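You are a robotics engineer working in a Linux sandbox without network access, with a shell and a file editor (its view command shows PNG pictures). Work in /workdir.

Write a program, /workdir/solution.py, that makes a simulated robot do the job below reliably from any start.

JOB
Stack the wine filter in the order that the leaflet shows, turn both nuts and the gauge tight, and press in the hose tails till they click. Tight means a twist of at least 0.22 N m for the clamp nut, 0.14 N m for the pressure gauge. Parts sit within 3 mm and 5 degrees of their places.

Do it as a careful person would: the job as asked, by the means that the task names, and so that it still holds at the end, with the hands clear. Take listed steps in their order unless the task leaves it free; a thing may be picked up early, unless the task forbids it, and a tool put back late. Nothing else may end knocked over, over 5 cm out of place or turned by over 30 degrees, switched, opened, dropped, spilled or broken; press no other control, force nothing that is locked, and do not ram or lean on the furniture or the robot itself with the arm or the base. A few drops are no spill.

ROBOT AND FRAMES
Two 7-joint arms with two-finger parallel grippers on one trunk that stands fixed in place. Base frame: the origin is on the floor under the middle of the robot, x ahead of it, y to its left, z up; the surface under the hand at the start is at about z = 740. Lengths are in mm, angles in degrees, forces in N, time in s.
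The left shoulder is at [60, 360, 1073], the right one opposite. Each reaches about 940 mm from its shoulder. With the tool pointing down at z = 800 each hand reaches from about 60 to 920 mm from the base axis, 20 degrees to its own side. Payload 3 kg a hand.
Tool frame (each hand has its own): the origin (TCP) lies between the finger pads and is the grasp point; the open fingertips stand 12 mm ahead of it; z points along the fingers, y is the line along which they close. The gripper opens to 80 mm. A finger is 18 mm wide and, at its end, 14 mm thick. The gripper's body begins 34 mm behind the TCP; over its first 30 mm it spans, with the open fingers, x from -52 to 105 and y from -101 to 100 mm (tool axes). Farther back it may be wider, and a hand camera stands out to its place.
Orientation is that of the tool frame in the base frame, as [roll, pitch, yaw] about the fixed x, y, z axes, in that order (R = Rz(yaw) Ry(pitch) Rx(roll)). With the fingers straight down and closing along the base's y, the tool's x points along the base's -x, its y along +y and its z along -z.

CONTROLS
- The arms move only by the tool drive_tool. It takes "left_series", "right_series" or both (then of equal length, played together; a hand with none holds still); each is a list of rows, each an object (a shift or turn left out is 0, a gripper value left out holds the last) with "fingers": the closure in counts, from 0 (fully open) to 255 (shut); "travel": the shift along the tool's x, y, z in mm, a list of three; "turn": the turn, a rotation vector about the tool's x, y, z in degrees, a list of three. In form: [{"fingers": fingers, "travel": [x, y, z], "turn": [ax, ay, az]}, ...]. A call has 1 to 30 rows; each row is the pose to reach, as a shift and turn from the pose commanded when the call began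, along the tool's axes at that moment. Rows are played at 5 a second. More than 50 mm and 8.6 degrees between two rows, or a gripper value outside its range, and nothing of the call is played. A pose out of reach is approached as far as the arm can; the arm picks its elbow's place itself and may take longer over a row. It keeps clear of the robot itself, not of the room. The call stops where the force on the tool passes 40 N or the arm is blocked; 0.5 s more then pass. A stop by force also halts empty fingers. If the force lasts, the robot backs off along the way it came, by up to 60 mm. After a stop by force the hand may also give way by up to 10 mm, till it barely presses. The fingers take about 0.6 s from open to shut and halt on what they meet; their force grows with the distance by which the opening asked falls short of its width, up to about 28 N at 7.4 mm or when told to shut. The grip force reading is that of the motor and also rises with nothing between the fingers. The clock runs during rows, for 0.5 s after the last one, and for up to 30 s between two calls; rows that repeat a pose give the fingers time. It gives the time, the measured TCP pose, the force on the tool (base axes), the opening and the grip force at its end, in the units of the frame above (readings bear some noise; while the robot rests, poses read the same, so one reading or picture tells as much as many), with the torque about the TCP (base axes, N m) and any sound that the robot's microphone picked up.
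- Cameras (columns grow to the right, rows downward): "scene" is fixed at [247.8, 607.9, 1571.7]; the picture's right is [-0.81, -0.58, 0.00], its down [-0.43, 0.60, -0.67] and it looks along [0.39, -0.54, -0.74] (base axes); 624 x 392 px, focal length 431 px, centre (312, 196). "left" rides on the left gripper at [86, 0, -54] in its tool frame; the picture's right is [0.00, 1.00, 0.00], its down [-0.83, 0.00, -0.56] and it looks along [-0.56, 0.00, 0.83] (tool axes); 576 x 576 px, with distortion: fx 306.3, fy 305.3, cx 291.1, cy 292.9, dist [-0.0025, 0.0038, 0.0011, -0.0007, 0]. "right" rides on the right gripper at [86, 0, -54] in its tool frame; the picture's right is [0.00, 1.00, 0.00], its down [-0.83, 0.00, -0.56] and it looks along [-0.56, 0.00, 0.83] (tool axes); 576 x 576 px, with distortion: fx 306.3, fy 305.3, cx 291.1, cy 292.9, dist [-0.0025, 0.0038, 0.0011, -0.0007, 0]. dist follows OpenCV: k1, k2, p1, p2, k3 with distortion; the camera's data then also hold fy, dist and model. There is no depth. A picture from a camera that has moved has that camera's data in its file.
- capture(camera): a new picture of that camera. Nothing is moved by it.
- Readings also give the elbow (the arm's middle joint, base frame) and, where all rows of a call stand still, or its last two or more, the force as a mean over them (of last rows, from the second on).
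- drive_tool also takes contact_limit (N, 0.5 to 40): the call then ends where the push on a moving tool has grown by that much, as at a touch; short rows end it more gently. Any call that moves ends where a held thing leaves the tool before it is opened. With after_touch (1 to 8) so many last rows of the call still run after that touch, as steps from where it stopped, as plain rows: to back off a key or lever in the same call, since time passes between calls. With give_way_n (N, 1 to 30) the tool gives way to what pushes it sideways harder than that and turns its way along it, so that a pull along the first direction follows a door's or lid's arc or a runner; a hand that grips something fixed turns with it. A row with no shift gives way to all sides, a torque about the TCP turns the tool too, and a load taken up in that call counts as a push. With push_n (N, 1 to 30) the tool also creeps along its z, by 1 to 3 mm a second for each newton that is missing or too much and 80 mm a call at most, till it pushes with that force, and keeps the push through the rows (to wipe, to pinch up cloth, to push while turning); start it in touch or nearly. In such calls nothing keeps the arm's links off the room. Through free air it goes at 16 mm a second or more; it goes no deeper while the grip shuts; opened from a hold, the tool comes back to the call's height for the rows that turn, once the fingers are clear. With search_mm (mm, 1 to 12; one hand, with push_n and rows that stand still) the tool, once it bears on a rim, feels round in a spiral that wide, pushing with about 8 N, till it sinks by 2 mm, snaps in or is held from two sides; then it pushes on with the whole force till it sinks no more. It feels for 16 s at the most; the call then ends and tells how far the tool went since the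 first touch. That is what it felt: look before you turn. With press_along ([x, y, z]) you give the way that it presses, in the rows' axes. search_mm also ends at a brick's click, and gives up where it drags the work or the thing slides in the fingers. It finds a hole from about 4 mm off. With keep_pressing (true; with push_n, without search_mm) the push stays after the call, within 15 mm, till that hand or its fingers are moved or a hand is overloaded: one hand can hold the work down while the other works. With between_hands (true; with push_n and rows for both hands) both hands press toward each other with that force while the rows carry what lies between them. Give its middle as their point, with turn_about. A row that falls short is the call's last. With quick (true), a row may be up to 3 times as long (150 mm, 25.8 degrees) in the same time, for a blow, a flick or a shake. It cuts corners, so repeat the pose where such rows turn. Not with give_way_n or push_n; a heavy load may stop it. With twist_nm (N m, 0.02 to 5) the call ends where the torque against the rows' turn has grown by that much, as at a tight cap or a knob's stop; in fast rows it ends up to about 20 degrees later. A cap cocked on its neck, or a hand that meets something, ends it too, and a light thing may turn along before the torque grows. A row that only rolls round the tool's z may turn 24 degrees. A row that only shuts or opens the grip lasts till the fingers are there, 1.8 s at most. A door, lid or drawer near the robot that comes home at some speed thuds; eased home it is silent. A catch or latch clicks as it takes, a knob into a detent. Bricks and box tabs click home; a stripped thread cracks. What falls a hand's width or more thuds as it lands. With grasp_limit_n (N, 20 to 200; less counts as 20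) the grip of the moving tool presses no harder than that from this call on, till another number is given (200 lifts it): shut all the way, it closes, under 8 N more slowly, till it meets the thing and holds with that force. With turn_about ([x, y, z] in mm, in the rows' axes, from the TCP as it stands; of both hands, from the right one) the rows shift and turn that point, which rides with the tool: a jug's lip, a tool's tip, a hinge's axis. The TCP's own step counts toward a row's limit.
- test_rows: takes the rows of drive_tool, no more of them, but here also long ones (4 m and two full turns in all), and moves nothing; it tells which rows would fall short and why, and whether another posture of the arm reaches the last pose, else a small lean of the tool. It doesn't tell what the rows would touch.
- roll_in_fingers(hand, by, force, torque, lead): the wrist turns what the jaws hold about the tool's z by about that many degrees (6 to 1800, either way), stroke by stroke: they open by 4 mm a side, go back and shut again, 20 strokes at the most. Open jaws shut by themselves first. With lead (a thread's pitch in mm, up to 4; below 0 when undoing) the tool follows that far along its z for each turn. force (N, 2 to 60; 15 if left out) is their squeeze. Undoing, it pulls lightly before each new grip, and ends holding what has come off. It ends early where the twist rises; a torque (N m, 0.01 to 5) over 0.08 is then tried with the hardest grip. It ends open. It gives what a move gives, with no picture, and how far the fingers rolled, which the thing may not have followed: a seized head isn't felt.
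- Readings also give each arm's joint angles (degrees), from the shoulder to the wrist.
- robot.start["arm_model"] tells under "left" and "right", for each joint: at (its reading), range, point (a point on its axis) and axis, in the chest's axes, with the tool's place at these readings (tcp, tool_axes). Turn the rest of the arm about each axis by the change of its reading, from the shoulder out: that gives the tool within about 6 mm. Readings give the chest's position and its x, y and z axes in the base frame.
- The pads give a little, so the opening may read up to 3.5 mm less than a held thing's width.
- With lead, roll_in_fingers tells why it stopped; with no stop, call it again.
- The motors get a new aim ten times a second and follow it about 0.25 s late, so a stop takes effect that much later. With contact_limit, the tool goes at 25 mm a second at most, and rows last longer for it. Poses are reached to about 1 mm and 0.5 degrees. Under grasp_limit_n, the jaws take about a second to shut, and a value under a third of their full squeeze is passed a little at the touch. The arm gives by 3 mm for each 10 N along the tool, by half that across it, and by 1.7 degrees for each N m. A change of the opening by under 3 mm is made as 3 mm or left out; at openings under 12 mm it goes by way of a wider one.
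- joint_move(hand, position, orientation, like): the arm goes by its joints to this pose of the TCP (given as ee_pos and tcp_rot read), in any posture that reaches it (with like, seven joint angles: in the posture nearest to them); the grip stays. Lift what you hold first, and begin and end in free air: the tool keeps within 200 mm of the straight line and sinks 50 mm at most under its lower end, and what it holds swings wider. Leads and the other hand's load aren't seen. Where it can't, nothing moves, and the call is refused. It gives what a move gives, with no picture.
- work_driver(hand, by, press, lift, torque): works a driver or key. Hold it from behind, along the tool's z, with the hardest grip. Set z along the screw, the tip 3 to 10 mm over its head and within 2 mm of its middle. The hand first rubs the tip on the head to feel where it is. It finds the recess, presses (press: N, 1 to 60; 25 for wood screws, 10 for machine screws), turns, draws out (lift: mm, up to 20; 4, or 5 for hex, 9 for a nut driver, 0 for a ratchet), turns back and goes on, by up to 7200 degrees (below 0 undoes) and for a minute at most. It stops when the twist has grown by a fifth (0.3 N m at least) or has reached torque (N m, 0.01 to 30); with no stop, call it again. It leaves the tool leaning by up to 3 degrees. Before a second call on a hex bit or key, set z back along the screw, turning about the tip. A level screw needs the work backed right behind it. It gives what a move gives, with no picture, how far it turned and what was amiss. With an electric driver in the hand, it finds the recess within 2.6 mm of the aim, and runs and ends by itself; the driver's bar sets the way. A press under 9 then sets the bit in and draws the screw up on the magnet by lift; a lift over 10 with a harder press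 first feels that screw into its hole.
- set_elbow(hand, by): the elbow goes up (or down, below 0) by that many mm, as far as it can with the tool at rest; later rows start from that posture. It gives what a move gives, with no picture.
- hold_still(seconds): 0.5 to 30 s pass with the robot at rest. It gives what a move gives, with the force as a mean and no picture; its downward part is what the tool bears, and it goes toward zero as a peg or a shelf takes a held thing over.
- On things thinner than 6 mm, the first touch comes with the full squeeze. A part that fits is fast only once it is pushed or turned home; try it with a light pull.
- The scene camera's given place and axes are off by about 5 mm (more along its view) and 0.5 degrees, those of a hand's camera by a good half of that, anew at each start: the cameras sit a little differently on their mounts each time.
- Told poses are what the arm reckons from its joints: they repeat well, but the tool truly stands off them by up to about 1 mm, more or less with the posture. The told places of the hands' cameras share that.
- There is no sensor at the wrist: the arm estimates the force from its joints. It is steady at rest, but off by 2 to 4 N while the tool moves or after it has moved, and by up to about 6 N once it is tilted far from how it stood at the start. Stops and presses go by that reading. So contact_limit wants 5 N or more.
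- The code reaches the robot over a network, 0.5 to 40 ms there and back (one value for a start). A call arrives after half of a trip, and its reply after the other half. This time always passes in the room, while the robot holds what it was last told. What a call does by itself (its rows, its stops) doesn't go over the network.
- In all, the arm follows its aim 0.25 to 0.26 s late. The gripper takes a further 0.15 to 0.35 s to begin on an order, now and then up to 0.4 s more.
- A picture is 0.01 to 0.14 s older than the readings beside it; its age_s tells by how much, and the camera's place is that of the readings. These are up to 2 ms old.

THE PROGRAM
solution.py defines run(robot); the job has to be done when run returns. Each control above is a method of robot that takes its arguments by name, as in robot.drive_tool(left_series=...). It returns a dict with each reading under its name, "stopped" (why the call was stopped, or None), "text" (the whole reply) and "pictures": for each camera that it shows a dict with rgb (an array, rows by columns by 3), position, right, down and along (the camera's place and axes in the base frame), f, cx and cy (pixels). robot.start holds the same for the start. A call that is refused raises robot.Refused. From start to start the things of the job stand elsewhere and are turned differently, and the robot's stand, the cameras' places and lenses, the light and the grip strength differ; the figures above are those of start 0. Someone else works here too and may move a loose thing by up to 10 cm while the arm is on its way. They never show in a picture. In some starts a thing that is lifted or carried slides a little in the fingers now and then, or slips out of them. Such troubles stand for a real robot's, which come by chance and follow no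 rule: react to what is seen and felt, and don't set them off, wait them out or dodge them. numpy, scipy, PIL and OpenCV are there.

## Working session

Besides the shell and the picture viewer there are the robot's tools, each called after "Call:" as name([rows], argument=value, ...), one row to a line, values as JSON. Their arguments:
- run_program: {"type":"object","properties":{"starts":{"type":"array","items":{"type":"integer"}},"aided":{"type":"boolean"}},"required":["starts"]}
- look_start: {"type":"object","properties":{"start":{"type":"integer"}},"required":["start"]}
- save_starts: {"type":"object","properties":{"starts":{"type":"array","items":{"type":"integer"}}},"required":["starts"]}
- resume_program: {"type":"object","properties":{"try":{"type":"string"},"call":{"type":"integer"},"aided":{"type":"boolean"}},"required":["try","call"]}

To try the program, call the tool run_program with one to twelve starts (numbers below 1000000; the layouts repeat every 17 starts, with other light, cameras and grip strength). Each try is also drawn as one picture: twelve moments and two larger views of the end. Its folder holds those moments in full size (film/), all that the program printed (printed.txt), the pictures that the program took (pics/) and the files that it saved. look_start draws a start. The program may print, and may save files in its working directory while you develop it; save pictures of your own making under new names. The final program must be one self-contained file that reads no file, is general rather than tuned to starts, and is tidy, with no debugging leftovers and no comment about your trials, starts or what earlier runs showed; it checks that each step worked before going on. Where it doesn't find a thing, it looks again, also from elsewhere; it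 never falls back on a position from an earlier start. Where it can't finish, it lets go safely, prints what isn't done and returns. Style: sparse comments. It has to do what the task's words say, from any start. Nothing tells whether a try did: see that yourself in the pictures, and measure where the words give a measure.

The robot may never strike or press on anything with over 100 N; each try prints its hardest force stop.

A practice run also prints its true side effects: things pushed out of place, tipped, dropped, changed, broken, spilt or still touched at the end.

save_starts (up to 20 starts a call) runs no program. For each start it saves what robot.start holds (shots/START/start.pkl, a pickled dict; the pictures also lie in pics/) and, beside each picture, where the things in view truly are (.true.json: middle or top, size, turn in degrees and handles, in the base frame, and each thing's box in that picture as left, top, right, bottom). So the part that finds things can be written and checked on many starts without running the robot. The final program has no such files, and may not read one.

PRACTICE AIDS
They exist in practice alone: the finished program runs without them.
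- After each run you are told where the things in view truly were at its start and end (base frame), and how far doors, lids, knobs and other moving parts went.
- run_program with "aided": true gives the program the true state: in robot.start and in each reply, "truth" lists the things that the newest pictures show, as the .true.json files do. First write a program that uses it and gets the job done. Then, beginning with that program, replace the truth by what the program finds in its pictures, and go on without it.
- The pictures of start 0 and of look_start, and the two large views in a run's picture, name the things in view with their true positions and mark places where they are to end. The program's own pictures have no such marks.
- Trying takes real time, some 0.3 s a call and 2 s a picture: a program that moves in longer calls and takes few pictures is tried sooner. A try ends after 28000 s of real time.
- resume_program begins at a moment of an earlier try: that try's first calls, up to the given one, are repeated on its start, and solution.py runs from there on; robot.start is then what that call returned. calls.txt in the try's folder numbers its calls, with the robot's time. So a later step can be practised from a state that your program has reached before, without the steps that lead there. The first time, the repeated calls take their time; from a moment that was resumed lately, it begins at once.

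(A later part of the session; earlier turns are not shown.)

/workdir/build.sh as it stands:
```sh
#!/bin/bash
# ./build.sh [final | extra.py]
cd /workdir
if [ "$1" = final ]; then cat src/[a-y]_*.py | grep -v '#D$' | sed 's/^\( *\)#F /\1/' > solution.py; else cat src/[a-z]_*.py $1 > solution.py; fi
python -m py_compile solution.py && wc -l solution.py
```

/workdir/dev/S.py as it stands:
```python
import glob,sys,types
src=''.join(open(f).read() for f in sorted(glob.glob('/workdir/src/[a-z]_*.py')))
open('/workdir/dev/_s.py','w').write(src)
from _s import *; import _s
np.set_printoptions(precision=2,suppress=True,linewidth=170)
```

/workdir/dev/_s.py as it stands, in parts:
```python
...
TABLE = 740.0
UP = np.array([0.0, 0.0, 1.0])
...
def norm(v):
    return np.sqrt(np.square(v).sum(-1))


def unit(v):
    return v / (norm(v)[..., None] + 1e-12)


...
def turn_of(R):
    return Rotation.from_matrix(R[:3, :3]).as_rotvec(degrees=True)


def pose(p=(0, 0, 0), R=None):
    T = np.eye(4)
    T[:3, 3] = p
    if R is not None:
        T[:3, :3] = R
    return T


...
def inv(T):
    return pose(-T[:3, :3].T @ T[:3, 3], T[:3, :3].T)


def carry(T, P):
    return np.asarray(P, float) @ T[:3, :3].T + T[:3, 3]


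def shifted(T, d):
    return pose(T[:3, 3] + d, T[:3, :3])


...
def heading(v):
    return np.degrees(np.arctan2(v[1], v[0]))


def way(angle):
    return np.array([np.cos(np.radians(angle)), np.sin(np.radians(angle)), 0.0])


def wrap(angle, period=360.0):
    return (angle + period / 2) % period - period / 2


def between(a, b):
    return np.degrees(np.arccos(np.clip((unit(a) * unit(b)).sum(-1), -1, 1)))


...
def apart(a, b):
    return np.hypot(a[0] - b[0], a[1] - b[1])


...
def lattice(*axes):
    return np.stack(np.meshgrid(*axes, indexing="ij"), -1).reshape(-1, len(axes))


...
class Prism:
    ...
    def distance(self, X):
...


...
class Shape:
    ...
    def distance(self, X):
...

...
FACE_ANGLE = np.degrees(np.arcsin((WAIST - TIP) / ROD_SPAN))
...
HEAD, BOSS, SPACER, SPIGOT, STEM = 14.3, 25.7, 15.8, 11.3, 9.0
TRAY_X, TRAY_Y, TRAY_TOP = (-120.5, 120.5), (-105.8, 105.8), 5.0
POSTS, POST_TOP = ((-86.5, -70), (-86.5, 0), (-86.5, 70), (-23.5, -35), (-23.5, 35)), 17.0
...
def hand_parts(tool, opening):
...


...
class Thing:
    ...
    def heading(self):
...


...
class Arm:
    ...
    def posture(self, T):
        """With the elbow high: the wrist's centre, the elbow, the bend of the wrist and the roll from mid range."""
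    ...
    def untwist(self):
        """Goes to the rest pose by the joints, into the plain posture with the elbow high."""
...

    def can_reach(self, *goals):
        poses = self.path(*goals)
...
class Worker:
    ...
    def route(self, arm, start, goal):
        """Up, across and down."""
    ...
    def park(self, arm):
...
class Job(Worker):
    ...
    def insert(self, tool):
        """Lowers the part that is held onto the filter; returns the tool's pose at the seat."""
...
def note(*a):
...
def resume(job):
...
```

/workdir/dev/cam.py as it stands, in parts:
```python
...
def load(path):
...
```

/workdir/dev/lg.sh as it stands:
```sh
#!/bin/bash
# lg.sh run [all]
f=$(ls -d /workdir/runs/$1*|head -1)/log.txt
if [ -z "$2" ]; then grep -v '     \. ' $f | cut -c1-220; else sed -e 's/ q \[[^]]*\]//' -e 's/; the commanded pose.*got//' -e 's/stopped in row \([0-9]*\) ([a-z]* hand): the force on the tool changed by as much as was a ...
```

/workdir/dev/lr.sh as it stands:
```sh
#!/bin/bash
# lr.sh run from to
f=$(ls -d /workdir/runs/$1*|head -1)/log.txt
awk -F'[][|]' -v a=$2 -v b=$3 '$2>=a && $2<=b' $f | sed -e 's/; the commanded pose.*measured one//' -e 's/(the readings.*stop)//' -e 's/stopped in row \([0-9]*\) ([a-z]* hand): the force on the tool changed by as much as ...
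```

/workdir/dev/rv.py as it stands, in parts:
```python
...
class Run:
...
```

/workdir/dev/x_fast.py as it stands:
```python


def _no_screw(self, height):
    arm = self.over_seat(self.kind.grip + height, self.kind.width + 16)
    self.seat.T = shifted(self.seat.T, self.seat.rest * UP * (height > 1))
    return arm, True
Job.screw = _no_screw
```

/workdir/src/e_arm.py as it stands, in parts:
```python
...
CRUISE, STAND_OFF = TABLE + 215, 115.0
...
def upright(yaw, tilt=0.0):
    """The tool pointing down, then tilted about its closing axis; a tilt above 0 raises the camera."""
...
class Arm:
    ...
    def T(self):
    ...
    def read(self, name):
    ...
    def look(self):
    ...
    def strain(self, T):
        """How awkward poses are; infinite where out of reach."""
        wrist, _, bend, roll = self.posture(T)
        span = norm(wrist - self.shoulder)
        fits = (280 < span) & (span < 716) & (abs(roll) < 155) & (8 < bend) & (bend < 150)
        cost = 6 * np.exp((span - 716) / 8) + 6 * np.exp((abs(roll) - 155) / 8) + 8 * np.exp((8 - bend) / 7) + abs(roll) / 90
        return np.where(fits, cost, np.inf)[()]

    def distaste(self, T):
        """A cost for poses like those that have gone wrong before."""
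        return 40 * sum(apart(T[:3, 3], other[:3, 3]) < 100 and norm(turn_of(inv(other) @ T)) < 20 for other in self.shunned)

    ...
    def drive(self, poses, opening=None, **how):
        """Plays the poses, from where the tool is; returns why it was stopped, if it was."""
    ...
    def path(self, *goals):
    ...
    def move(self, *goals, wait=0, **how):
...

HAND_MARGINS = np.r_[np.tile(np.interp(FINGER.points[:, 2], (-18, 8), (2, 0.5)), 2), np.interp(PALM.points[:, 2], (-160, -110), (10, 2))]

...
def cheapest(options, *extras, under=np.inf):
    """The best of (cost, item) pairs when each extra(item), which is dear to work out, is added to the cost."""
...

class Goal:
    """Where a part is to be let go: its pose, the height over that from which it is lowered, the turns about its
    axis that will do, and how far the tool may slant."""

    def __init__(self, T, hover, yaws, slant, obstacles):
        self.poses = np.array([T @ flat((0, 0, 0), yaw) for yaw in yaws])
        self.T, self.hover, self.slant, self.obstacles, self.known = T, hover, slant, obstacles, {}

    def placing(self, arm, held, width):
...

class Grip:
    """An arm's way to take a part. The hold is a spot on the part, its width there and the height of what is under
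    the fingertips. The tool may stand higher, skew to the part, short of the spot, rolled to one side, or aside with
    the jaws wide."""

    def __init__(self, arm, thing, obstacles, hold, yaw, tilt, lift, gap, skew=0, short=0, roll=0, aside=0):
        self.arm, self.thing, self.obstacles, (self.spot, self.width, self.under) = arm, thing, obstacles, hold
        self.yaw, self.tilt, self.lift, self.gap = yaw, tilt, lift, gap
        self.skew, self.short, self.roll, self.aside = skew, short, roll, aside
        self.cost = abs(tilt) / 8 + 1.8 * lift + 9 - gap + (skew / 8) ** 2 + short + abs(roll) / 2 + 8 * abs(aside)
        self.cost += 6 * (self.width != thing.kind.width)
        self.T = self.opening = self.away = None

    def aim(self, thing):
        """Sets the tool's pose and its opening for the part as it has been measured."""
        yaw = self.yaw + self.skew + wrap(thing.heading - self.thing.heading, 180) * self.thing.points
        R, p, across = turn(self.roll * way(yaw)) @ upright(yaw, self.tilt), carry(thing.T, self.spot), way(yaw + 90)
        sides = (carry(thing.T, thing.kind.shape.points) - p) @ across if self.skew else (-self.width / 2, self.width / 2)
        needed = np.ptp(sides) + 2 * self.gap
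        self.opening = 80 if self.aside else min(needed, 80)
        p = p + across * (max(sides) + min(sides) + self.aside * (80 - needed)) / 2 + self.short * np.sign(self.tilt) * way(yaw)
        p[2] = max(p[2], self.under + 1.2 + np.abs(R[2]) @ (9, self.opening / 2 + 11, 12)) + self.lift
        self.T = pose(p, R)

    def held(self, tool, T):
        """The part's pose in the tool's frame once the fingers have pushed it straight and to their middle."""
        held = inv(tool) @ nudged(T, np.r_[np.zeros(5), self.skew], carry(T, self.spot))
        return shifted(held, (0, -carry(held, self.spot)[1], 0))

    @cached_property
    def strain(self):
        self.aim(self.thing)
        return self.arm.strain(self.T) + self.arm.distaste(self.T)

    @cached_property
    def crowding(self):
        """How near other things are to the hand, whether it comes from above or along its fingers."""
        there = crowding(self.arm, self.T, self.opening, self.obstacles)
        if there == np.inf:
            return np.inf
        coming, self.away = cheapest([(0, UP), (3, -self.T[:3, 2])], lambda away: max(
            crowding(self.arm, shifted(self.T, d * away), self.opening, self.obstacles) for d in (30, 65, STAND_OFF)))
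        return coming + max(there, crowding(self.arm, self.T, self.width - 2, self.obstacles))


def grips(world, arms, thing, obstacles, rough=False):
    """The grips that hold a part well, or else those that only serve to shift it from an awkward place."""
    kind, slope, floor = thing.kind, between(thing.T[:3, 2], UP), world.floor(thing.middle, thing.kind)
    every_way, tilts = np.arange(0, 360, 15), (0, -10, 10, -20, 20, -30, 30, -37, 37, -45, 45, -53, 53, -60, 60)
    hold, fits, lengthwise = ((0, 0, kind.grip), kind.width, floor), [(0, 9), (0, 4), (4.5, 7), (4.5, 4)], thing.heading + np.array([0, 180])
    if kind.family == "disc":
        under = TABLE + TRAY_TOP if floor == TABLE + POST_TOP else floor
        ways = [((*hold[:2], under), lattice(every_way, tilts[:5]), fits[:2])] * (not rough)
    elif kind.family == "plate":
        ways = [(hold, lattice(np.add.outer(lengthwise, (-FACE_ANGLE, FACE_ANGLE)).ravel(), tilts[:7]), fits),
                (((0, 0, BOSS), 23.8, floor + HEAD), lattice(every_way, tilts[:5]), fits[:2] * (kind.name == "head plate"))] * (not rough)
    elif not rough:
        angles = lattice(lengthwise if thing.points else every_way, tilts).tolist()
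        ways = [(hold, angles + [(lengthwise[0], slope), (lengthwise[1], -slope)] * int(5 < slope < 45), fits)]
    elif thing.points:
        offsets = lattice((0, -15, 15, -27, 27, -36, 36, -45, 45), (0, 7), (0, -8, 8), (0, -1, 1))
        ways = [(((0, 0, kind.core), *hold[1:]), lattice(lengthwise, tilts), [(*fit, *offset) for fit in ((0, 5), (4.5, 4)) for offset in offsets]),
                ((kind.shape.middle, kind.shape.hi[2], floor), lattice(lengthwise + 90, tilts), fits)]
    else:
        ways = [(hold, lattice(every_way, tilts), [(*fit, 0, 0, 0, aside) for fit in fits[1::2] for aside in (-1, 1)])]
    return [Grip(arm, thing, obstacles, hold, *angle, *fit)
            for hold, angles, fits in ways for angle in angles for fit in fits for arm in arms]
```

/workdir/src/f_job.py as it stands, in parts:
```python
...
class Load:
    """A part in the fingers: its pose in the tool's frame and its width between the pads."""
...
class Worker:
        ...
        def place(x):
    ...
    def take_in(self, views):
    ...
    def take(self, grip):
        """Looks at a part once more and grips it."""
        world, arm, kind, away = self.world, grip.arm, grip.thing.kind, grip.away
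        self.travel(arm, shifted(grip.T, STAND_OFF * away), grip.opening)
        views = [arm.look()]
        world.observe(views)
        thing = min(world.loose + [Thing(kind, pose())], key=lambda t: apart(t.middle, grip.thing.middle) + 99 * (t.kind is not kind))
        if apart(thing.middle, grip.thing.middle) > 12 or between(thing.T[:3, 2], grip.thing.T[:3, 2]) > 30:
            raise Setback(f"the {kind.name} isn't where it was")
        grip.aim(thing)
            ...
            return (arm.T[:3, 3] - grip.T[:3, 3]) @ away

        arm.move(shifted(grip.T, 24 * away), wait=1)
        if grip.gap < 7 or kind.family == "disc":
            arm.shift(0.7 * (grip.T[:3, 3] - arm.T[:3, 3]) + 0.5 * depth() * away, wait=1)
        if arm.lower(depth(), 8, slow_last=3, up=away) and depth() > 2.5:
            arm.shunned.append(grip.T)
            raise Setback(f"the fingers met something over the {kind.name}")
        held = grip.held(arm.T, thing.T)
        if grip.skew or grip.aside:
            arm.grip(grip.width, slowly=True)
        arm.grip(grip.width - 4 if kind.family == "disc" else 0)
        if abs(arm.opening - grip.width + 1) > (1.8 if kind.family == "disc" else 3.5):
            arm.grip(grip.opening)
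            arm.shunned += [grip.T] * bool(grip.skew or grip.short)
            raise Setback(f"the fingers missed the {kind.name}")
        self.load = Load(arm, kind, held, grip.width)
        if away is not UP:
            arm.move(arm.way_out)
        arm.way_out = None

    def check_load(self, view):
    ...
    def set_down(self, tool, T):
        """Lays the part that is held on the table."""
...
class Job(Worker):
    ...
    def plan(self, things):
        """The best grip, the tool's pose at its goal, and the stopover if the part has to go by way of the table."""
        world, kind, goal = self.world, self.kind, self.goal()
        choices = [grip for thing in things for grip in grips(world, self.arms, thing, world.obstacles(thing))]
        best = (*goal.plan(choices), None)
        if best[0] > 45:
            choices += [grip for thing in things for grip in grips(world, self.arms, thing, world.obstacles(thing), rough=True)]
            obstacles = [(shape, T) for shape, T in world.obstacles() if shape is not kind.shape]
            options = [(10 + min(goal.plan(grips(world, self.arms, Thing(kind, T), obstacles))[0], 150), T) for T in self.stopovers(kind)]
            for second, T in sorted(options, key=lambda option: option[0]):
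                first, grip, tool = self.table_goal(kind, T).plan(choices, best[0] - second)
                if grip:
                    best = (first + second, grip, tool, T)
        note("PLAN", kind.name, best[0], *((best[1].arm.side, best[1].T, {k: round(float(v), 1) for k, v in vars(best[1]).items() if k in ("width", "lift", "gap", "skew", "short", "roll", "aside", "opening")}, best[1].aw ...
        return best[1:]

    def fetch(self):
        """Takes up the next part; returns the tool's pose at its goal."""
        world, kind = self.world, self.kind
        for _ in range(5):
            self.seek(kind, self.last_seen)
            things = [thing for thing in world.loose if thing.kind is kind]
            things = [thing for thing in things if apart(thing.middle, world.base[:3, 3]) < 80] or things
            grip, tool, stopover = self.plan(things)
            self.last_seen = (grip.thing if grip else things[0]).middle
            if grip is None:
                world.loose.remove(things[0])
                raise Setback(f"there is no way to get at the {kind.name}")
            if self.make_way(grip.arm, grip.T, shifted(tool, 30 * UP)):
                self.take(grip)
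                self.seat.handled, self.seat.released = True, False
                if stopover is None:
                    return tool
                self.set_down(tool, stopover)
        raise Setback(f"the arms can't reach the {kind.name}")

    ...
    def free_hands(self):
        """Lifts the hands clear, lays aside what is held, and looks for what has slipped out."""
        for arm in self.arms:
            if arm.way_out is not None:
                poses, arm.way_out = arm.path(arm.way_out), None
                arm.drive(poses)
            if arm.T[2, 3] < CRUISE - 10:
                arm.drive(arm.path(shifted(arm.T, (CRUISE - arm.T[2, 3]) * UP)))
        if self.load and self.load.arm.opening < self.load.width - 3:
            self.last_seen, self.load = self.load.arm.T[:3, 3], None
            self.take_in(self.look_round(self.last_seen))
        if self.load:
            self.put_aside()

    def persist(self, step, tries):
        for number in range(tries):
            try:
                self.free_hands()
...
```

```bash
cd /workdir; python - <<'E'
p='src/e_arm.py'; s=open(p).read()
a=s.index('class Grip:'); b=s.index('    def held(self, tool, T):')
s=s[:a]+'''class Grip:
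    """An arm's way to take a part. The hold is a spot on the part, its width there and the height of what is under
    the fingertips. The tool may stand higher, skew to the part, short of the spot, or aside with the jaws wide.
    With a shove, the jaws stay open and roll the part along by that much."""

    def __init__(self, arm, thing, obstacles, hold, yaw, tilt, lift, gap, skew=0, short=0, aside=0, shove=None):
        self.arm, self.thing, self.obstacles, (self.spot, self.width, self.under) = arm, thing, obstacles, hold
        self.yaw, self.tilt, self.lift, self.gap = yaw, tilt, lift, gap
        self.skew, self.short, self.aside, self.shove = skew, short, aside, shove
        self.cost = abs(tilt) / 8 + 1.8 * lift + 9 - gap + abs(skew) / 2 + short + 8 * abs(aside)
        self.cost += 6 * (self.width != thing.kind.width)
        self.T = self.opening = self.away = None

    def aim(self, thing):
        """Sets the tool's pose and its opening for the part as it has been measured."""
        yaw = self.yaw + self.skew + wrap(thing.heading - self.thing.heading, 180) * self.thing.points
        R, p = upright(yaw, self.tilt), carry(thing.T, self.spot)
        sides = (carry(thing.T, thing.kind.shape.points) - p) @ R[:, 1] if self.skew else (-self.width / 2, self.width / 2)
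        needed = np.ptp(sides) + 2 * self.gap
        self.opening = 80 if self.aside else min(needed, 80)
        p = p + R[:, 1] * (max(sides) + min(sides) + self.aside * (80 - needed)) / 2 + self.short * np.sign(self.tilt) * way(yaw)
        p[2] = max(p[2], self.under + 1.2 + 12 * abs(R[2, 2]) + 9 * abs(R[2, 0])) + self.lift
        self.T = pose(p, R)

'''+s[b:]
a=s.index('    @cached_property\n    def crowding(self):'); 
s=s[:a]+'''    @cached_property
    def crowding(self):
        """How near other things are to the hand, whether it comes from above or along its fingers."""
        poses = [self.T] + ([] if self.shove is None else [shifted(self.T, u * self.shove) for u in (0.5, 1)])

        def worst(shifts, opening):
            return max(crowding(self.arm, shifted(T, d), opening, self.obstacles) for T in poses for d in shifts)

        there = worst([0], self.opening) + self.arm.strain(poses[-1]) / 4
        if there == np.inf:
            return np.inf
        coming, self.away = cheapest([(0, UP), (3, -self.T[:3, 2])], lambda away: worst(np.outer((30, 65, STAND_OFF), away), self.opening))
        return coming + max(there, worst([0], self.width - 2))


def grips(world, arms, thing, obstacles, rough=False):
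    """The grips that hold a part well, or else those that only serve to shift it from an awkward place."""
    kind, slope, floor = thing.kind, between(thing.T[:3, 2], UP), world.floor(thing.middle, thing.kind)
    every_way, lengthwise = np.arange(0, 360, 15), thing.heading + np.array([0, 180])
    hold, fits = ((0, 0, kind.grip), kind.width, floor), [(0, 9), (0, 4), (4.5, 7), (4.5, 4)]
    if kind.family == "disc":
        under = TABLE + TRAY_TOP if floor == TABLE + POST_TOP else floor
        ways = [((*hold[:2], under), lattice(every_way, TILTS[:5]), fits[:2])] * (not rough)
    elif kind.family == "plate":
        ways = [(hold, lattice(np.add.outer(lengthwise, (-FACE_ANGLE, FACE_ANGLE)).ravel(), TILTS[:7]), fits),
                (((0, 0, BOSS), 23.8, floor + HEAD), lattice(every_way, TILTS[:5]), fits[:2] * (kind.name == "head plate"))] * (not rough)
    elif not rough:
        angles = lattice(lengthwise if thing.points else every_way, TILTS).tolist()
        ways = [(hold, angles + [(lengthwise[0], slope), (lengthwise[1], -slope)] * int(5 < slope < 45), fits)]
    elif thing.points:
        offsets = lattice((0, -12, 12, -24, 24), (0, 6), (0, -1, 1))
        ways = [(((0, 0, kind.core), *hold[1:]), lattice(lengthwise, TILTS), [(*fit, *offset) for fit in fits[1::2] for offset in offsets]),
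                ((kind.shape.middle, kind.shape.hi[2], floor), lattice(lengthwise + 90, TILTS), fits)]
    else:
        ways = [(hold, lattice(every_way, TILTS), [(*fit, 0, 0, aside) for fit in fits[1::2] for aside in (-1, 1)])]
    return [Grip(arm, thing, obstacles, hold, *angle, *fit)
            for hold, angles, fits in ways for angle in angles for fit in fits for arm in arms]


def shoves(world, arms, thing, obstacles, shove):
    """The ways to roll a round part that lies on its side."""
    hold = (0, 0, thing.kind.core), thing.kind.width, world.floor(thing.middle, thing.kind)
    ways = lattice((thing.heading, thing.heading + 180), TILTS, (1, 5), [4], (0, -18, 18, -36, 36, -50, 50), (0, 6, 12), (0, -1, 1))
    return [Grip(arm, thing, obstacles, hold, *how, shove) for how in ways for arm in arms]
'''
s=s.replace('''HAND_MARGINS = ''','''TILTS = (0, -10, 10, -20, 20, -30, 30, -37, 37, -45, 45, -53, 53, -60, 60)
HAND_MARGINS = ''')
s=s.replace('''class Goal:''','''def easiest(grips, under=np.inf):
    return cheapest([(grip.cost, grip) for grip in grips], lambda grip: grip.strain, lambda grip: grip.crowding, under=under)


class Goal:''')
open(p,'w').write(s)
p='src/f_job.py'; s=open(p).read()
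s=s.replace('''        held = grip.held(arm.T, thing.T)
        if grip.skew''','''        if grip.shove is None:
            self.close_on(grip, thing)
        else:
            arm.drive(arm.path(shifted(arm.T, grip.shove)), contact_limit=8)
            arm.way_out = shifted(arm.T, STAND_OFF * away)
        if away is not UP or not self.load:
            arm.move(arm.way_out, wait=2)
        arm.way_out = None
        if not self.load:
            self.take_in([arm.look()])

    def close_on(self, grip, thing):
        arm, kind = grip.arm, thing.kind
        held = grip.held(arm.T, thing.T)
        if grip.skew''')
s=s.replace('''        self.load = Load(arm, kind, held, grip.width)
        if away is not UP:
            arm.move(arm.way_out)
        arm.way_out = None
''','''        self.load = Load(arm, kind, held, grip.width)
''')
s=s.replace('''"""Looks at a part once more and grips it."""''','''"""Looks at a part once more, and grips or shoves it."""''')
s=s.replace('''        note("PLAN"''','''        if best[0] > 100:
            best = min([best] + [self.plan_shove(thing, side) for thing in things if thing.points and kind.family != "plate"
                                 for side in (-90, 90)], key=lambda option: option[0])
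        note("PLAN"''').replace('"roll", "aside", "opening")}, best[1].away','"aside", "opening")}, best[1].away, best[1].shove')
s=s.replace('''    def fetch(self):''','''    def plan_shove(self, thing, side):
        world, shove = self.world, 55 * way(thing.heading + side)
        moved, obstacles = Thing(thing.kind, shifted(thing.T, shove)), world.obstacles(thing)
        if min(shape.distance(carry(inv(T) @ moved.T, thing.kind.shape.points) + 3 * UP).min() for shape, T in obstacles) < 1:
            return (np.inf,)
        first, grip = easiest(shoves(world, self.arms, thing, obstacles, shove))
        second = easiest([grip for rough in (False, True) for grip in grips(world, self.arms, moved, obstacles, rough)], 100)[0]
        return 30 + first + second + apart(moved.middle, (480, 0)) / 20, grip, grip and shifted(grip.T, shove), None

    def fetch(self):''')
s=s.replace('''                self.seat.handled, self.seat.released = True, False
                if stopover is None:
                    return tool
                self.set_down(tool, stopover)
''','''            if self.load:
                self.seat.handled, self.seat.released = True, False
                if stopover is None:
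                    return tool
                self.set_down(tool, stopover)
''')
open(p,'w').write(s)
E
cd dev; python h3.py 3 9 13 2>&1 | cut -c1-330
```

```text
3 [0|0] PLAN red tail 26.13 right [ 848.84 -278.17  756.09]y42.7l[ 20.36 -22.04] {'width': 21.6, 'lift': 0.0, 'gap': 9.0, 'skew': 0.0, 'short': 0.0, 'aside': 0.0, 'opening': 39.6} [0. 0. 1.] None [544.01 155.98 786.68]y135.1l[-42.42 -42.53] stopover None
      1 s
3 [0|0] PLAN green tail 148.11 right [889.98 -94.65 757.05]y-134.4l[ 32.18 -31.46] {'width': 21.6, 'lift': 1.0, 'gap': 4.0, 'skew': 50.0, 'short': 12.0, 'aside': -1.0, 'opening': 80.0} [-0.49 -0.51  0.71] [ -4.18 -54.84   0.  ] [ 885.8  -149.49  757.05]y-134.4l[ 32.18 -31.46] stopover None
      16 s
9 [0|0] PLAN red tail 79.84 right [ 922.62 -284.26  756.05]y147.8l[-23.99 -38.07] {'width': 21.6, 'lift': 0.0, 'gap': 4.0, 'skew': 24.0, 'short': 0.0, 'aside': 1.0, 'opening': 80.0} [0. 0. 1.] None [436.57   3.43 756.05]y135.0l[-31.82 -31.82] stopover [422.32  17.68 750.8 ]r[ 35.18  84.92 -35.18]
      10 s
9 [0|0] PLAN green tail 24.93 left [ 426.32 -211.32  756.09]y-90.5l[-30.     0.26] {'width': 21.6, 'lift': 0.0, 'gap': 9.0, 'skew': 0.0, 'short': 0.0, 'aside': 0.0, 'opening': 39.6} [0. 0. 1.] None [595.04  -6.48 787.7 ]y-112.4l[ 55.69 -22.67] stopover None
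      3 s
13 [0|0] PLAN red tail 44.47 right [815.24 -82.46 754.58]y63.0l[ 8.91 -4.54] {'width': 50.0, 'lift': 0.0, 'gap': 9.0, 'skew': 0.0, 'short': 0.0, 'aside': 0.0, 'opening': 68.0} [0. 0. 1.] None [400.8    0.8  754.41]y45.0l[-5.3  5.3] stopover [382.32  17.68 750.8 ]r[ 35.18  84.92 -35.18]
      10 s
13 [0|0] PLAN green tail 28.58 right [ 682.88 -426.28  756.09]y-33.5l[-16.56 -25.01] {'width': 21.6, 'lift': 0.0, 'gap': 9.0, 'skew': 0.0, 'short': 0.0, 'aside': 0.0, 'opening': 39.6} [0. 0. 1.] None [542.81  48.46 786.48]y179.8l[ -0.13 -60.01] stopover None
      1 s
```

```bash
cd /workdir; python - <<'E'
p='src/e_arm.py'; s=open(p).read()
s=s.replace("worst([0], self.opening) + self.arm.strain(poses[-1]) / 4","worst([0], self.opening)")
s=s.replace('''        return self.arm.strain(self.T) + self.arm.distaste(self.T)
''','''        return self.arm.strain(self.T) + self.arm.distaste(self.T) + (0 if self.shove is None else self.grazing())

    def grazing(self):
        """A cost that is high if the finger behind the part would hardly catch it."""
        fingers = np.vstack([carry(at, shape.points) for shape, at in hand_parts(self.T, self.opening)[:2]])
        ahead = (fingers - self.thing.middle) @ unit(self.shove)
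        swept = (fingers - np.outer(ahead, unit(self.shove)))[ahead < 0]
        return 200 / ((self.thing.kind.shape.distance(carry(inv(self.thing.T), swept)) < 0).sum() + 1e-3)
''')
open(p,'w').write(s)
E
cd dev; python h3.py 3 2>&1 | cut -c1-330
```

```text
3 [0|0] PLAN red tail 25.89 right [ 848.84 -278.17  756.09]y42.7l[ 20.36 -22.04] {'width': 21.6, 'lift': 0.0, 'gap': 9.0, 'skew': 0.0, 'short': 0.0, 'aside': 0.0, 'opening': 39.6} [0. 0. 1.] None [544.01 155.98 786.68]y135.1l[-42.42 -42.53] stopover None
      1 s
3 [0|0] PLAN green tail 200146.11 right [889.98 -94.65 757.05]y-134.4l[ 32.18 -31.46] {'width': 21.6, 'lift': 1.0, 'gap': 4.0, 'skew': 50.0, 'short': 12.0, 'aside': -1.0, 'opening': 80.0} [-0.49 -0.51  0.71] [ -4.18 -54.84   0.  ] [ 885.8  -149.49  757.05]y-134.4l[ 32.18 -31.46] stopover None
      16 s
```

```bash
cd /workdir/dev; cat > /tmp/c.py <<'E'
import sys; sys.path.insert(0,'/workdir/dev')
from rv import *
r=Run('025_start156'); w=r.world(521)
class R: start={}
j=Job(R); arm=j.right
t=[t for t in w.loose if 'green' in t.kind.name][0]; ob=w.obstacles(t); sh=55*way(t.heading-90)
for skew in (30,36,42,50):
 for short in (6,12):
  for lift in (1,):
   o=[]
   for tilt in (37,45,53):
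    g=Grip(arm,t,ob,((0,0,20),21.6,TABLE),t.heading+180,tilt,lift,4,skew,short,0,sh); s=g.strain
    wr,_,bend,ro=arm.posture(g.T)
    o.append(f"sp{norm(wr-arm.shoulder):.0f} b{bend:.0f} r{ro:.0f} g{g.grazing():.0f} c{g.crowding:.0f}")
   print(skew,short,lift,' | '.join(o))
L=pickle.load(open('layouts.pkl','rb'))[3]; print(L['leaflet'][:3,3],heading(L['leaflet'][:3,1]),[T[:3,3] for n,T,m in L['loose'] if 'green' in n])
E
python /tmp/c.py
```

```text
30 6 1 sp716 b21 r159 g4 cinf | sp713 b10 r176 g4 cinf | sp750 b14 r-103 g4 cinf
30 12 1 sp710 b18 r161 g6 cinf | sp707 b8 r174 g5 cinf | sp752 b15 r-90 g6 cinf
36 6 1 sp718 b25 r171 g5 cinf | sp716 b16 r-169 g5 c13 | sp733 b16 r-120 g5 c14
36 12 1 sp713 b22 r173 g7 cinf | sp711 b14 r-168 g6 c10 | sp725 b15 r-124 g10 c13
42 6 1 sp721 b31 r178 g6 c7 | sp719 b22 r-159 g6 c5 | sp725 b20 r-128 g8 c12
42 12 1 sp716 b27 r-177 g11 c5 | sp714 b19 r-158 g10 c4 | sp717 b18 r-132 g15 c11
50 6 1 sp726 b35 r-170 g10 c3 | sp720 b30 r-158 g9 c4 | sp721 b28 r-134 g13 c11
50 12 1 sp721 b36 r-170 g22 c3 | sp718 b29 r-149 g20 c4 | sp718 b26 r-130 g29 c9
[789. 180. 744.] 79.5 [array([885.51, -91.6 , 750.8 ])]
```

```bash
cd /workdir; cp runs/025_start156/state_521.pkl resume.pkl; cat > dev/x_t.py <<'E'


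def run(robot):
    j = Job(robot); resume(j); w = j.world; arm = j.right
    t = [t for t in w.loose if 'green' in t.kind.name][0]; ob = w.obstacles(t); sh = 55 * way(t.heading - 90)
    j.park(j.left); j.park(arm); arm.untwist()
    print([(round(k['range'][0]), round(k['range'][1])) for k in robot.start["arm_model"]["right"]["joints"]] if "arm_model" in robot.start and "joints" in robot.start["arm_model"]["right"] else "")
    for skew in (24, 30, 36, 42, 50):
        for short in (0, 6, 12):
            o = []
            for tilt in (37, 41, 45, 49, 53):
                g = Grip(arm, t, ob, ((0, 0, 20), 21.6, TABLE), t.heading + 180, tilt, 1, 4, skew, short, 0, sh); g.aim(t)
                pre = shifted(g.T, -STAND_OFF * g.T[:3, 2]); rt = j.route(arm, arm.T, pre)
                wr, _, bend, ro = arm.posture(g.T)
                o.append(f"{norm(wr - arm.shoulder):.0f}/{bend:.0f}/{ro:.0f} " + "nY"[arm.can_reach(*rt, g.T)] + "nY"[arm.can_reach(*rt, g.T, shifted(g.T, sh))])
            print(skew, short, " | ".join(o))
E
./build.sh dev/x_t.py
```

```text
1940 solution.pycp: cannot stat 'runs/025_start156/state_521.pkl': No such file or directory
```

Call:
resume_program(try="025_start156", call=521)

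```text
start 156: the program ran to its end; ended at 724 s after 152 calls; force stops 0; side effects: none; picture: runs/026_start156/film.png
truly, at the start (base frame, mm): white filter disc middle [551.0, -235.0, 759.0], turned -90.0 degrees; blue filter plate middle [686.0, 463.0, 747.0], turned 1.0 degrees; white filter disc middle [621.0, -193.0, 759.0], turned -94.0 degrees; yellow filter plate middle [436.0, 287.0, 747.0], turned -103.0 degrees; black filter disc middle [551.0, -305.0, 759.0], turned -90.0 degrees; blue filter plate middle [626.0, 292.0, 747.0], turned -27.0 degrees; brown filter disc middle [555.0, -163.0, 759.0], turned -86.0 degrees; yellow filter plate middle [768.0, 616.0, 747.0], turned -148.0 degrees; brown filter disc middle [621.0, -267.0, 759.0], turned -92.0 degrees; head plate middle [554.0, -52.0, 753.0], turned -8.0 degrees; spacer middle [718.0, 4.0, 748.0], turned 41.0 degrees; spacer middle [331.0, -75.0, 748.0], turned -62.0 degrees; clamp nut middle [839.0, -131.0, 750.0], turned 106.0 degrees; clamp nut middle [447.0, -287.0, 750.0], turned 65.0 degrees; pressure gauge middle [684.0, -350.0, 759.0], turned 1.0 degrees; red hose tail middle [850.0, -278.0, 751.0], turned -137.0 degrees
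truly, at the end (base frame, mm): blue filter plate middle [613.0, 100.0, 779.0], turned -90.0 degrees; yellow filter plate middle [613.0, 100.0, 824.0], turned -90.0 degrees; blue filter plate middle [613.0, 100.0, 809.0], turned -90.0 degrees; yellow filter plate middle [613.0, 100.0, 794.0], turned 90.0 degrees; head plate middle [613.0, 100.0, 845.0], turned 90.0 degrees; spacer middle [613.0, 165.0, 854.0], turned 55.0 degrees; clamp nut middle [613.0, 35.0, 879.0], turned 99.0 degrees; clamp nut middle [613.0, 165.0, 879.0], turned 139.0 degrees; pressure gauge middle [613.0, 100.0, 873.0], turned 9.0 degrees; red hose tail middle [548.0, 152.0, 784.0], turned 133.0 degrees; green hose tail middle [911.0, -95.0, 751.0], turned -4.0 degrees

24 0 841/102/-78 nn | 854/105/-78 nn | 866/108/-78 nn | 878/111/-78 nn | 890/115/-79 nn
24 6 846/102/-78 nn | 859/105/-78 nn | 871/108/-78 nn | 883/112/-78 nn | 895/115/-78 nn
24 12 851/102/-78 nn | 864/105/-78 nn | 876/108/-78 nn | 888/112/-78 nn | 900/115/-78 nn
30 0 849/103/-73 nn | 863/107/-73 nn | 876/110/-74 nn | 889/114/-74 nn | 901/117/-74 nn
30 6 855/104/-73 nn | 868/107/-73 nn | 881/110/-73 nn | 894/114/-74 nn | 907/117/-74 nn
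30 12 860/104/-73 nn | 873/107/-73 nn | 886/111/-73 nn | 899/114/-73 nn | 912/117/-74 nn
36 0 856/105/-69 nn | 870/109/-69 nn | 884/112/-69 nn | 898/116/-69 nn | 911/119/-69 nn
36 6 862/105/-68 nn | 876/109/-69 nn | 889/112/-69 nn | 903/116/-69 nn | 916/119/-69 nn
36 12 867/105/-68 nn | 881/109/-68 nn | 895/112/-69 nn | 909/116/-69 nn | 922/119/-69 nn
42 0 862/106/-64 nn | 876/110/-64 nn | 891/114/-64 nn | 905/117/-64 nn | 919/121/-64 nn
42 6 867/106/-64 nn | 882/110/-64 nn | 896/114/-64 nn | 910/117/-64 nn | 924/121/-64 nn
42 12 873/106/-63 nn | 888/110/-64 nn | 902/114/-64 nn | 916/117/-64 nn | 930/121/-64 nn
50 0 867/108/-57 nn | 882/111/-57 nn | 897/115/-57 nn | 912/119/-57 nn | 926/122/-58 nn
50 6 873/108/-57 nn | 888/111/-57 nn | 903/115/-57 nn | 918/119/-57 nn | 932/122/-58 nn
50 12 879/108/-57 nn | 894/111/-57 nn | 909/115/-57 nn | 923/119/-57 nn | 938/122/-57 nn
```

```bash
cd /workdir; ls runs/025_start156/state_* | sort -t_ -k3 -n | tail -2; cp $(ls runs/025_start156/state_* | sort -t_ -k3 -n | tail -1) resume.pkl; python -c "
import pickle; s=pickle.load(open('shots/3/start.pkl','rb')); m=s['arm_model']['right']; print(m.keys()); print([j['range'] for j in m['joints']])"
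```

```text
runs/025_start156/state_494.pkl
runs/025_start156/state_520.pkl
dict_keys(['at', 'range', 'point', 'axis', 'slides', 'tcp', 'tool_axes'])Traceback (most recent call last):
  File "<string>", line 2, in <module>
    import pickle; s=pickle.load(open('shots/3/start.pkl','rb')); m=s['arm_model']['right']; print(m.keys()); print([j['range'] for j in m['joints']])
                                                                                                                                         ~^^^^^^^^^^
KeyError: 'joints'
```

Call:
resume_program(try="025_start156", call=521)

```text
start 156: the program ran to its end; ended at 725 s after 152 calls; force stops 0; side effects: none; picture: runs/027_start156/film.png
truly, at the start (base frame, mm): white filter disc middle [551.0, -235.0, 759.0], turned -90.0 degrees; blue filter plate middle [686.0, 463.0, 747.0], turned 1.0 degrees; white filter disc middle [621.0, -193.0, 759.0], turned -94.0 degrees; yellow filter plate middle [436.0, 287.0, 747.0], turned -103.0 degrees; black filter disc middle [551.0, -305.0, 759.0], turned -90.0 degrees; blue filter plate middle [626.0, 292.0, 747.0], turned -27.0 degrees; brown filter disc middle [555.0, -163.0, 759.0], turned -86.0 degrees; yellow filter plate middle [768.0, 616.0, 747.0], turned -148.0 degrees; brown filter disc middle [621.0, -267.0, 759.0], turned -92.0 degrees; head plate middle [554.0, -52.0, 753.0], turned -8.0 degrees; spacer middle [718.0, 4.0, 748.0], turned 41.0 degrees; spacer middle [331.0, -75.0, 748.0], turned -62.0 degrees; clamp nut middle [839.0, -131.0, 750.0], turned 106.0 degrees; clamp nut middle [447.0, -287.0, 750.0], turned 65.0 degrees; pressure gauge middle [684.0, -350.0, 759.0], turned 1.0 degrees; red hose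 tail middle [850.0, -278.0, 751.0], turned -137.0 degrees
truly, at the end (base frame, mm): blue filter plate middle [613.0, 100.0, 779.0], turned -90.0 degrees; yellow filter plate middle [613.0, 100.0, 824.0], turned -90.0 degrees; blue filter plate middle [613.0, 100.0, 809.0], turned -90.0 degrees; yellow filter plate middle [613.0, 100.0, 794.0], turned 90.0 degrees; head plate middle [613.0, 100.0, 845.0], turned 90.0 degrees; spacer middle [613.0, 165.0, 854.0], turned 55.0 degrees; clamp nut middle [613.0, 165.0, 879.0], turned 139.0 degrees; pressure gauge middle [613.0, 100.0, 873.0], turned 9.0 degrees; red hose tail middle [548.0, 152.0, 784.0], turned 133.0 degrees; green hose tail middle [911.0, -95.0, 751.0], turned -4.0 degrees

24 0 720/25/143 nn | 717/15/147 nn | 716/9/152 nn | 721/10/174 nn | 735/8/-150 nn
24 6 714/18/145 nn | 712/12/148 nn | 710/6/153 nn | 710/3/147 nn | 758/13/-100 nn
24 12 709/15/146 nn | 706/9/149 nn | 704/4/145 nn | 705/5/132 nn | 751/13/-102 YY
30 0 721/26/156 nn | 719/19/163 nn | 719/14/174 nn | 726/13/-160 nn | 741/12/-126 YY
30 6 716/21/159 nn | 713/15/166 nn | 713/10/176 nn | 723/13/-154 YY | 750/14/-103 YY
30 12 710/18/161 nn | 708/12/168 nn | 707/8/174 nn | 709/6/-174 YY | 752/15/-90 YY
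36 0 723/28/168 nn | 720/24/173 nn | 720/20/-173 nn | 724/17/-156 YY | 729/14/-137 YY
36 6 718/25/171 nn | 716/19/179 nn | 716/16/-169 YY | 722/17/-148 YY | 733/16/-120 YY
36 12 713/22/173 nn | 711/17/-178 nn | 711/14/-168 YY | 714/12/-153 YY | 725/15/-124 YY
42 0 726/31/178 nn | 723/27/-177 nn | 721/24/-169 YY | 722/21/-154 YY | 724/19/-141 YY
42 6 721/31/178 nn | 719/26/-170 nn | 719/22/-159 YY | 722/22/-142 YY | 725/20/-128 YY
42 12 716/27/-177 nn | 714/22/-168 YY | 714/19/-158 YY | 715/18/-146 YY | 717/18/-132 YY
50 0 731/35/-171 nn | 728/33/-165 nn | 725/30/-159 nn | 724/28/-151 YY | 723/27/-143 YY
50 6 726/35/-170 nn | 723/33/-165 nn | 720/30/-158 YY | 721/29/-145 YY | 721/28/-134 YY
50 12 721/36/-170 nn | 719/32/-159 YY | 718/29/-149 YY | 718/27/-140 YY | 718/26/-130 YY
```

```bash
cd /workdir; python - <<'E'
p='src/e_arm.py'; s=open(p).read()
s=s.replace("-45, 45, -53, 53, -60, 60)","-45, 45, -49, 49, -53, 53, -60, 60)")
s=s.replace('''        span = norm(wrist - self.shoulder)
        fits = (280 < span) & (span < 716) & (abs(roll) < 155) & (8 < bend) & (bend < 150)
        cost = 6 * np.exp((span - 716) / 8) +''','''        span, reach = norm(wrist - self.shoulder), np.interp(bend, (20, 35), (725, 716))
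        fits = (280 < span) & (span < reach) & (abs(roll) < 155) & (8 < bend) & (bend < 150)
        cost = 6 * np.exp((span - 716) / 8) +''')
s=s.replace('''        return 40 * sum(apart(T[:3, 3], other[:3, 3]) < 100 and norm(turn_of(inv(other) @ T)) < 20 for other in self.shunned)''','''        return sum(60 * np.exp(-norm(turn_of(inv(other) @ T)) / 15) for other in self.shunned if apart(T[:3, 3], other[:3, 3]) < 100)''')
s=s.replace("(0, -18, 18, -36, 36, -50, 50), (0, 6, 12), (0, -1, 1))","(0, -18, 18, -36, 36, -45, 45), (0, 6, 12), (0, -1, 1))")
s=s.replace('''        return 200 / ((self.thing.kind.shape.distance(carry(inv(self.thing.T), swept)) < 0).sum() + 1e-3)''','''        caught = (self.thing.kind.shape.distance(carry(inv(self.thing.T), swept)) < 0).sum()
        return 300 / caught if caught > 5 else np.inf''')
open(p,'w').write(s)
E
cd dev; python h3.py 3 9 2>&1 | cut -c1-330; cd ..; ./build.sh dev/x_fast.py
```

```text
3 [0|0] PLAN red tail 25.89 right [ 848.84 -278.17  756.09]y42.7l[ 20.36 -22.04] {'width': 21.6, 'lift': 0.0, 'gap': 9.0, 'skew': 0.0, 'short': 0.0, 'aside': 0.0, 'opening': 39.6} [0. 0. 1.] None [544.01 155.98 786.68]y135.1l[-42.42 -42.53] stopover None
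      1 s
3 [0|0] PLAN green tail 109.91 right [ 913.17 -114.36  756.05]y-160.4l[ 15.13 -42.38] {'width': 21.6, 'lift': 0.0, 'gap': 4.0, 'skew': 24.0, 'short': 0.0, 'aside': 1.0, 'opening': 80.0} [-0.67 -0.24  0.71] None [396.57   3.43 756.05]y135.0l[-31.82 -31.82] stopover [382.32  17.68 750.8 ]r[ 35.18  84.92 -35.18]
      19 s
9 [0|0] PLAN red tail 66.26 right [ 937.33 -269.23  755.87]y-146.2l[ 27.25 -40.73] {'width': 50.0, 'lift': 0.0, 'gap': 9.0, 'skew': 0.0, 'short': 0.0, 'aside': 0.0, 'opening': 68.0} [0. 0. 1.] None [436.64   0.   754.59]y-0.0l[0.  7.5] stopover [440.  -25.  750.8]r[-69.28  69.28  69.28]
      11 s
9 [0|0] PLAN green tail 24.14 left [ 426.32 -211.32  756.09]y-90.5l[-30.     0.26] {'width': 21.6, 'lift': 0.0, 'gap': 9.0, 'skew': 0.0, 'short': 0.0, 'aside': 0.0, 'opening': 39.6} [0. 0. 1.] None [595.04  -6.48 787.7 ]y-112.4l[ 55.69 -22.67] stopover None
      3 s
1932 solution.py
```

Call:
resume_program(try="025_start156", call=521)

```text
start 156: the program ran to its end; ended at 876 s after 63 calls; force stops 0; side effects: none; picture: runs/028_start156/film.png
truly, at the start (base frame, mm): white filter disc middle [551.0, -235.0, 759.0], turned -90.0 degrees; blue filter plate middle [686.0, 463.0, 747.0], turned 1.0 degrees; white filter disc middle [621.0, -193.0, 759.0], turned -94.0 degrees; yellow filter plate middle [436.0, 287.0, 747.0], turned -103.0 degrees; black filter disc middle [551.0, -305.0, 759.0], turned -90.0 degrees; blue filter plate middle [626.0, 292.0, 747.0], turned -27.0 degrees; brown filter disc middle [555.0, -163.0, 759.0], turned -86.0 degrees; yellow filter plate middle [768.0, 616.0, 747.0], turned -148.0 degrees; brown filter disc middle [621.0, -267.0, 759.0], turned -92.0 degrees; head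 plate middle [554.0, -52.0, 753.0], turned -8.0 degrees; spacer middle [718.0, 4.0, 748.0], turned 41.0 degrees; spacer middle [331.0, -75.0, 748.0], turned -62.0 degrees; clamp nut middle [839.0, -131.0, 750.0], turned 106.0 degrees; clamp nut middle [447.0, -287.0, 750.0], turned 65.0 degrees; pressure gauge middle [684.0, -350.0, 759.0], turned 1.0 degrees; red hose tail middle [850.0, -278.0, 751.0], turned -137.0 degrees
truly, at the end (base frame, mm): blue filter plate middle [613.0, 100.0, 779.0], turned -90.0 degrees; yellow filter plate middle [613.0, 100.0, 824.0], turned -90.0 degrees; blue filter plate middle [613.0, 100.0, 809.0], turned -90.0 degrees; yellow filter plate middle [613.0, 100.0, 794.0], turned 90.0 degrees; head plate middle [613.0, 100.0, 845.0], turned 90.0 degrees; spacer middle [613.0, 165.0, 854.0], turned 55.0 degrees; spacer middle [613.0, 35.0, 854.0], turned 13.0 degrees; clamp nut middle [613.0, 35.0, 879.0], turned 99.0 degrees; clamp nut middle [613.0, 165.0, 879.0], turned 139.0 degrees; pressure gauge middle [613.0, 100.0, 873.0], turned 9.0 degrees; red hose tail middle [548.0, 152.0, 784.0], turned 133.0 degrees; green hose tail middle [548.0, 48.0, 784.0], turned -57.0 degrees
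The filter is assembled.
```

```bash
cd /workdir; dev/lg.sh 028_start156 | cut -c1-330 | head -30; dev/lr.sh 028_start156 520 545 170 | grep ' \. '
```

```text
[520|0] checkpoint 520 16
[520|0] PLAN green tail 107.81 right [ 907.21 -117.47  756.2 ]y-158.7l[ 13.42 -34.48] {'width': 21.6, 'lift': 0.0, 'gap': 4.0, 'skew': 24.0, 'short': 6.0, 'aside': 1.0, 'opening': 80.0} [-0.56 -0.22  0.8 ] None [392.33  
[524|742] PLAN green tail 159.07 right [906.75 -96.63 756.61]y-137.7l[ 35.65 -39.22] {'width': 21.6, 'lift': 1.0, 'gap': 4.0, 'skew': 45.0, 'short': 0.0, 'aside': 0.0, 'opening': 50.6} [-0.59 -0.54  0.6 ] [ -2.62 -54.94 
[530|771]   sized green tail [909.95 -94.63 750.42] slope 91.05 [0.59 0.55]
[530|771]   laid [909.95 -94.69 750.79] [0.58 0.57]
[536|779] world: leaflet [795. 180. 744.]r[ -6.28 -59.77 -10.88] tray [ 639.92 -234.44  739.16]r[ 0.01 -0.    0.09]
[536|779]     green tail [ 920.46 -121.26  750.8 ] 90 0.71
[536|779] PLAN green tail 100.43 right [ 897.55 -114.39  756.05]y-132.5l[ 33.16 -30.42] {'width': 21.6, 'lift': 0.0, 'gap': 4.0, 'skew': 24.0, 'short': 6.0, 'aside': -1.0, 'opening': 80.0} [0. 0. 1.] None [400.   -10.85 
[542|810]   sized green tail [ 920.38 -121.92  750.99] slope 92.37 [0.7  0.62]
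[542|810]   laid [ 920.72 -121.87  750.81] [0.66 0.59]
[550|824]   in hand [6.58 0.72 5.46] [ 0.17  0.56 -2.19] 0.56 5 9
[554|830] PLAN green tail 23.28 left [400.     1.   756.09]y-90.0l[-30.   0.] {'width': 21.6, 'lift': 0.0, 'gap': 9.0, 'skew': 0.0, 'short': 0.0, 'aside': 0.0, 'opening': 39.6} [0. 0. 1.] None [544.96  43.06 787.35]y-112
[561|843]   sized green tail [401.4    0.19 751.17] slope 89.28 [0.52 0.59]
[561|843]   laid [401.35  -0.39 750.93] [0.5  0.59]
[567|852]   in hand [-1.37 -0.28  2.22] [0.05 4.21 1.01] 0.65 2 9
[567|852]   base [612.68 100.09 739.93]r[-0.   -0.    0.02] moved [ 0.7   0.1  -0.06] [0.69] 56.50
[569|854]   in hand [-2.33  0.17  1.6 ] [-0.01 -1.69 -0.32] 0.54 1 9
[569|854]   base [612.76  99.5  740.2 ]r[-0.01  0.01 -0.14] moved [ 0.08 -0.59  0.26] [0.68] 71.00
[573|858]   over [-0.11 -0.29  2.7 ] [ 0.04 -0.03 -0.24]
[574|860]   down [0.99 2.01 4.3 ] [ 0.21 -0.15 -0.22]
[581|872]   base [612.79  99.72 740.29]r[-0.01  0.   -0.25] moved [0.03 0.23 0.1 ] [0.74] 107.20
[581|872]   placed green tail [-0.23 -0.25  0.02] [-0.2   1.51  0.  ] [0.65 0.47] 0.65 through 0.22 [0.76]
[521|0] . r test_ 27 [530.1 151.7 954.2]y0.3l[ 0.15 -9.9 ] F [ 0.3 1.4 -0.7] w 79.90 0.10 q [ 38 30 13 97 -18 49 60] {'right hand would fall short': 'row 9, 10, 11, 12, 1
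[522|740] . r drive 17 [ 399.8 -519.7 1060.4]y-0.1l[0.1 0.2] F [ 0.5 -0.6 0.2] w 79.90 0.20 q [ 0 -33 -24 150 -14 62 -13] 
[523|742] . r joint 1 {'position': [400.0, -520.0, 1060.0], 'like': [-25.20112364547507, -30.0, 0.0, 140.0, 0.0, 70.0, -25.201123645475064], 'orientation': [180.0, 0.0, 1
[524|742] . r test_ 27 [ 400. -520.1 1059.9]y-0.0l[0.1 0.1] F [-0.2 0.5 -0.1] w 79.90 0.10 q [-30 -30 4 150 3 60 -27] {'right hand would fall short': 'row 13, 14, 15, 16,
[525|742] . r test_ 19 [ 400. -520.1 1059.9]y-0.0l[0.1 0.1] F [-0.2 0.5 -0.1] w 79.90 0.10 q [-30 -30 4 150 3 60 -27] {'every row is in reach': ''}
[526|742] . r test_ 24 [ 400. -520.1 1059.9]y-0.0l[0.1 0.1] F [-0.2 0.5 -0.1] w 79.90 0.10 q [-30 -30 4 150 3 60 -27] {'every row is in reach': ''}
[527|770] . r drive 26 94 [ 839.1 -158.9 826. ]y-137.5l[ 35.59 -39.01] F [ 3.1 -0.1 0.6] w 50.00 0.00 q [-10 62 37 80 64 3 71] 
[529|771] . r drive 4 94 [ 883.1 -118.9 782.5]y-139.6l[ 34.5 -40.5] F [ 3. -1.2 1.7] w 50.00 0.00 q [ 4 75 25 58 57 8 86] 
[531|772] . r drive 2 [ 892.8 -109.4 770.7]y-138.4l[ 34.88 -39.91] F [ 2.6 -1.1 1.4] w 50.00 0.00 q [ 8 79 21 50 54 11 92] 
[532|773] . r drive 2 [ 895.6 -107.5 768.2]y-138.4l[ 34.88 -39.91] F [ 2.5 -1.8 1.5] w 50.00 0.00 q [ 9 81 20 48 53 12 94] 
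[533|774] . r drive 3 {'contact_limit': 8} [907.3 -96.3 756.2]y-138.4l[ 34.83 -39.82] F [2.8 0. 0.2] w 50.00 0.00 q [ 14 95 12 24 44 20 110] 
[534|777] . r drive 2 {'contact_limit': 8} [ 905.4 -151.4 755.9]y-138.4l[ 34.94 -39.99] F [ 3.3 -1.9 2.2] w 50.00 0.00 q [ 5 82 21 46 52 14 91] 
[535|779] . r drive 5 [ 837.4 -213.7 825.1]y-138.4l[ 35.19 -39.63] F [ 2.8 -1.5 1.3] w 50.00 0.10 q [-12 58 32 83 75 9 63] 
[537|779] . r test_ 16 [ 837.4 -213.7 825.1]y-138.4l[ 35.19 -39.63] F [ 2.8 -1.5 1.3] w 50.00 0.10 q [-12 58 32 83 75 9 63] {'every row is in reach': ''}
[538|779] . r test_ 8 [ 837.4 -213.7 825.1]y-138.4l[ 35.19 -39.63] F [ 2.8 -1.5 1.3] w 50.00 0.10 q [-12 58 32 83 75 9 63] {'every row is in reach': ''}
[539|808] . r drive 10 0 [ 897.8 -114.3 871.6]y-132.7l[ 33.05 -30.69] F [ 2.6 -0.5 1.9] w 79.90 0.20 q [ 11 64 8 59 44 25 109] 
[541|810] . r drive 4 0 [ 897.8 -115.6 797.3]y-132.2l[ 33.19 -30.09] F [ 1.2 -1.3 0. ] w 79.90 0.00 q [ 10 75 10 50 43 24 107] 
[543|810] . r drive 2 [ 897.2 -114.2 780.1]y-132.7l[ 32.92 -30.38] F [ 2.6 -1. 1. ] w 79.90 0.10 q [ 11 78 10 47 43 24 107] 
[544|811] . r drive 2 [ 898. -115.5 775.7]y-132.7l[ 32.92 -30.38] F [ 1.6 -0.2 0.4] w 79.90 0.00 q [ 11 79 10 46 43 24 107] 
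[545|813] . r drive 3 {'contact_limit': 8} [ 898.6 -114.7 756. ]y-132.7l[ 32.85 -30.46] F [1.9 0.1 1.8] w 79.90 0.10 q [ 12 84 9 40 42 25 109] 
```

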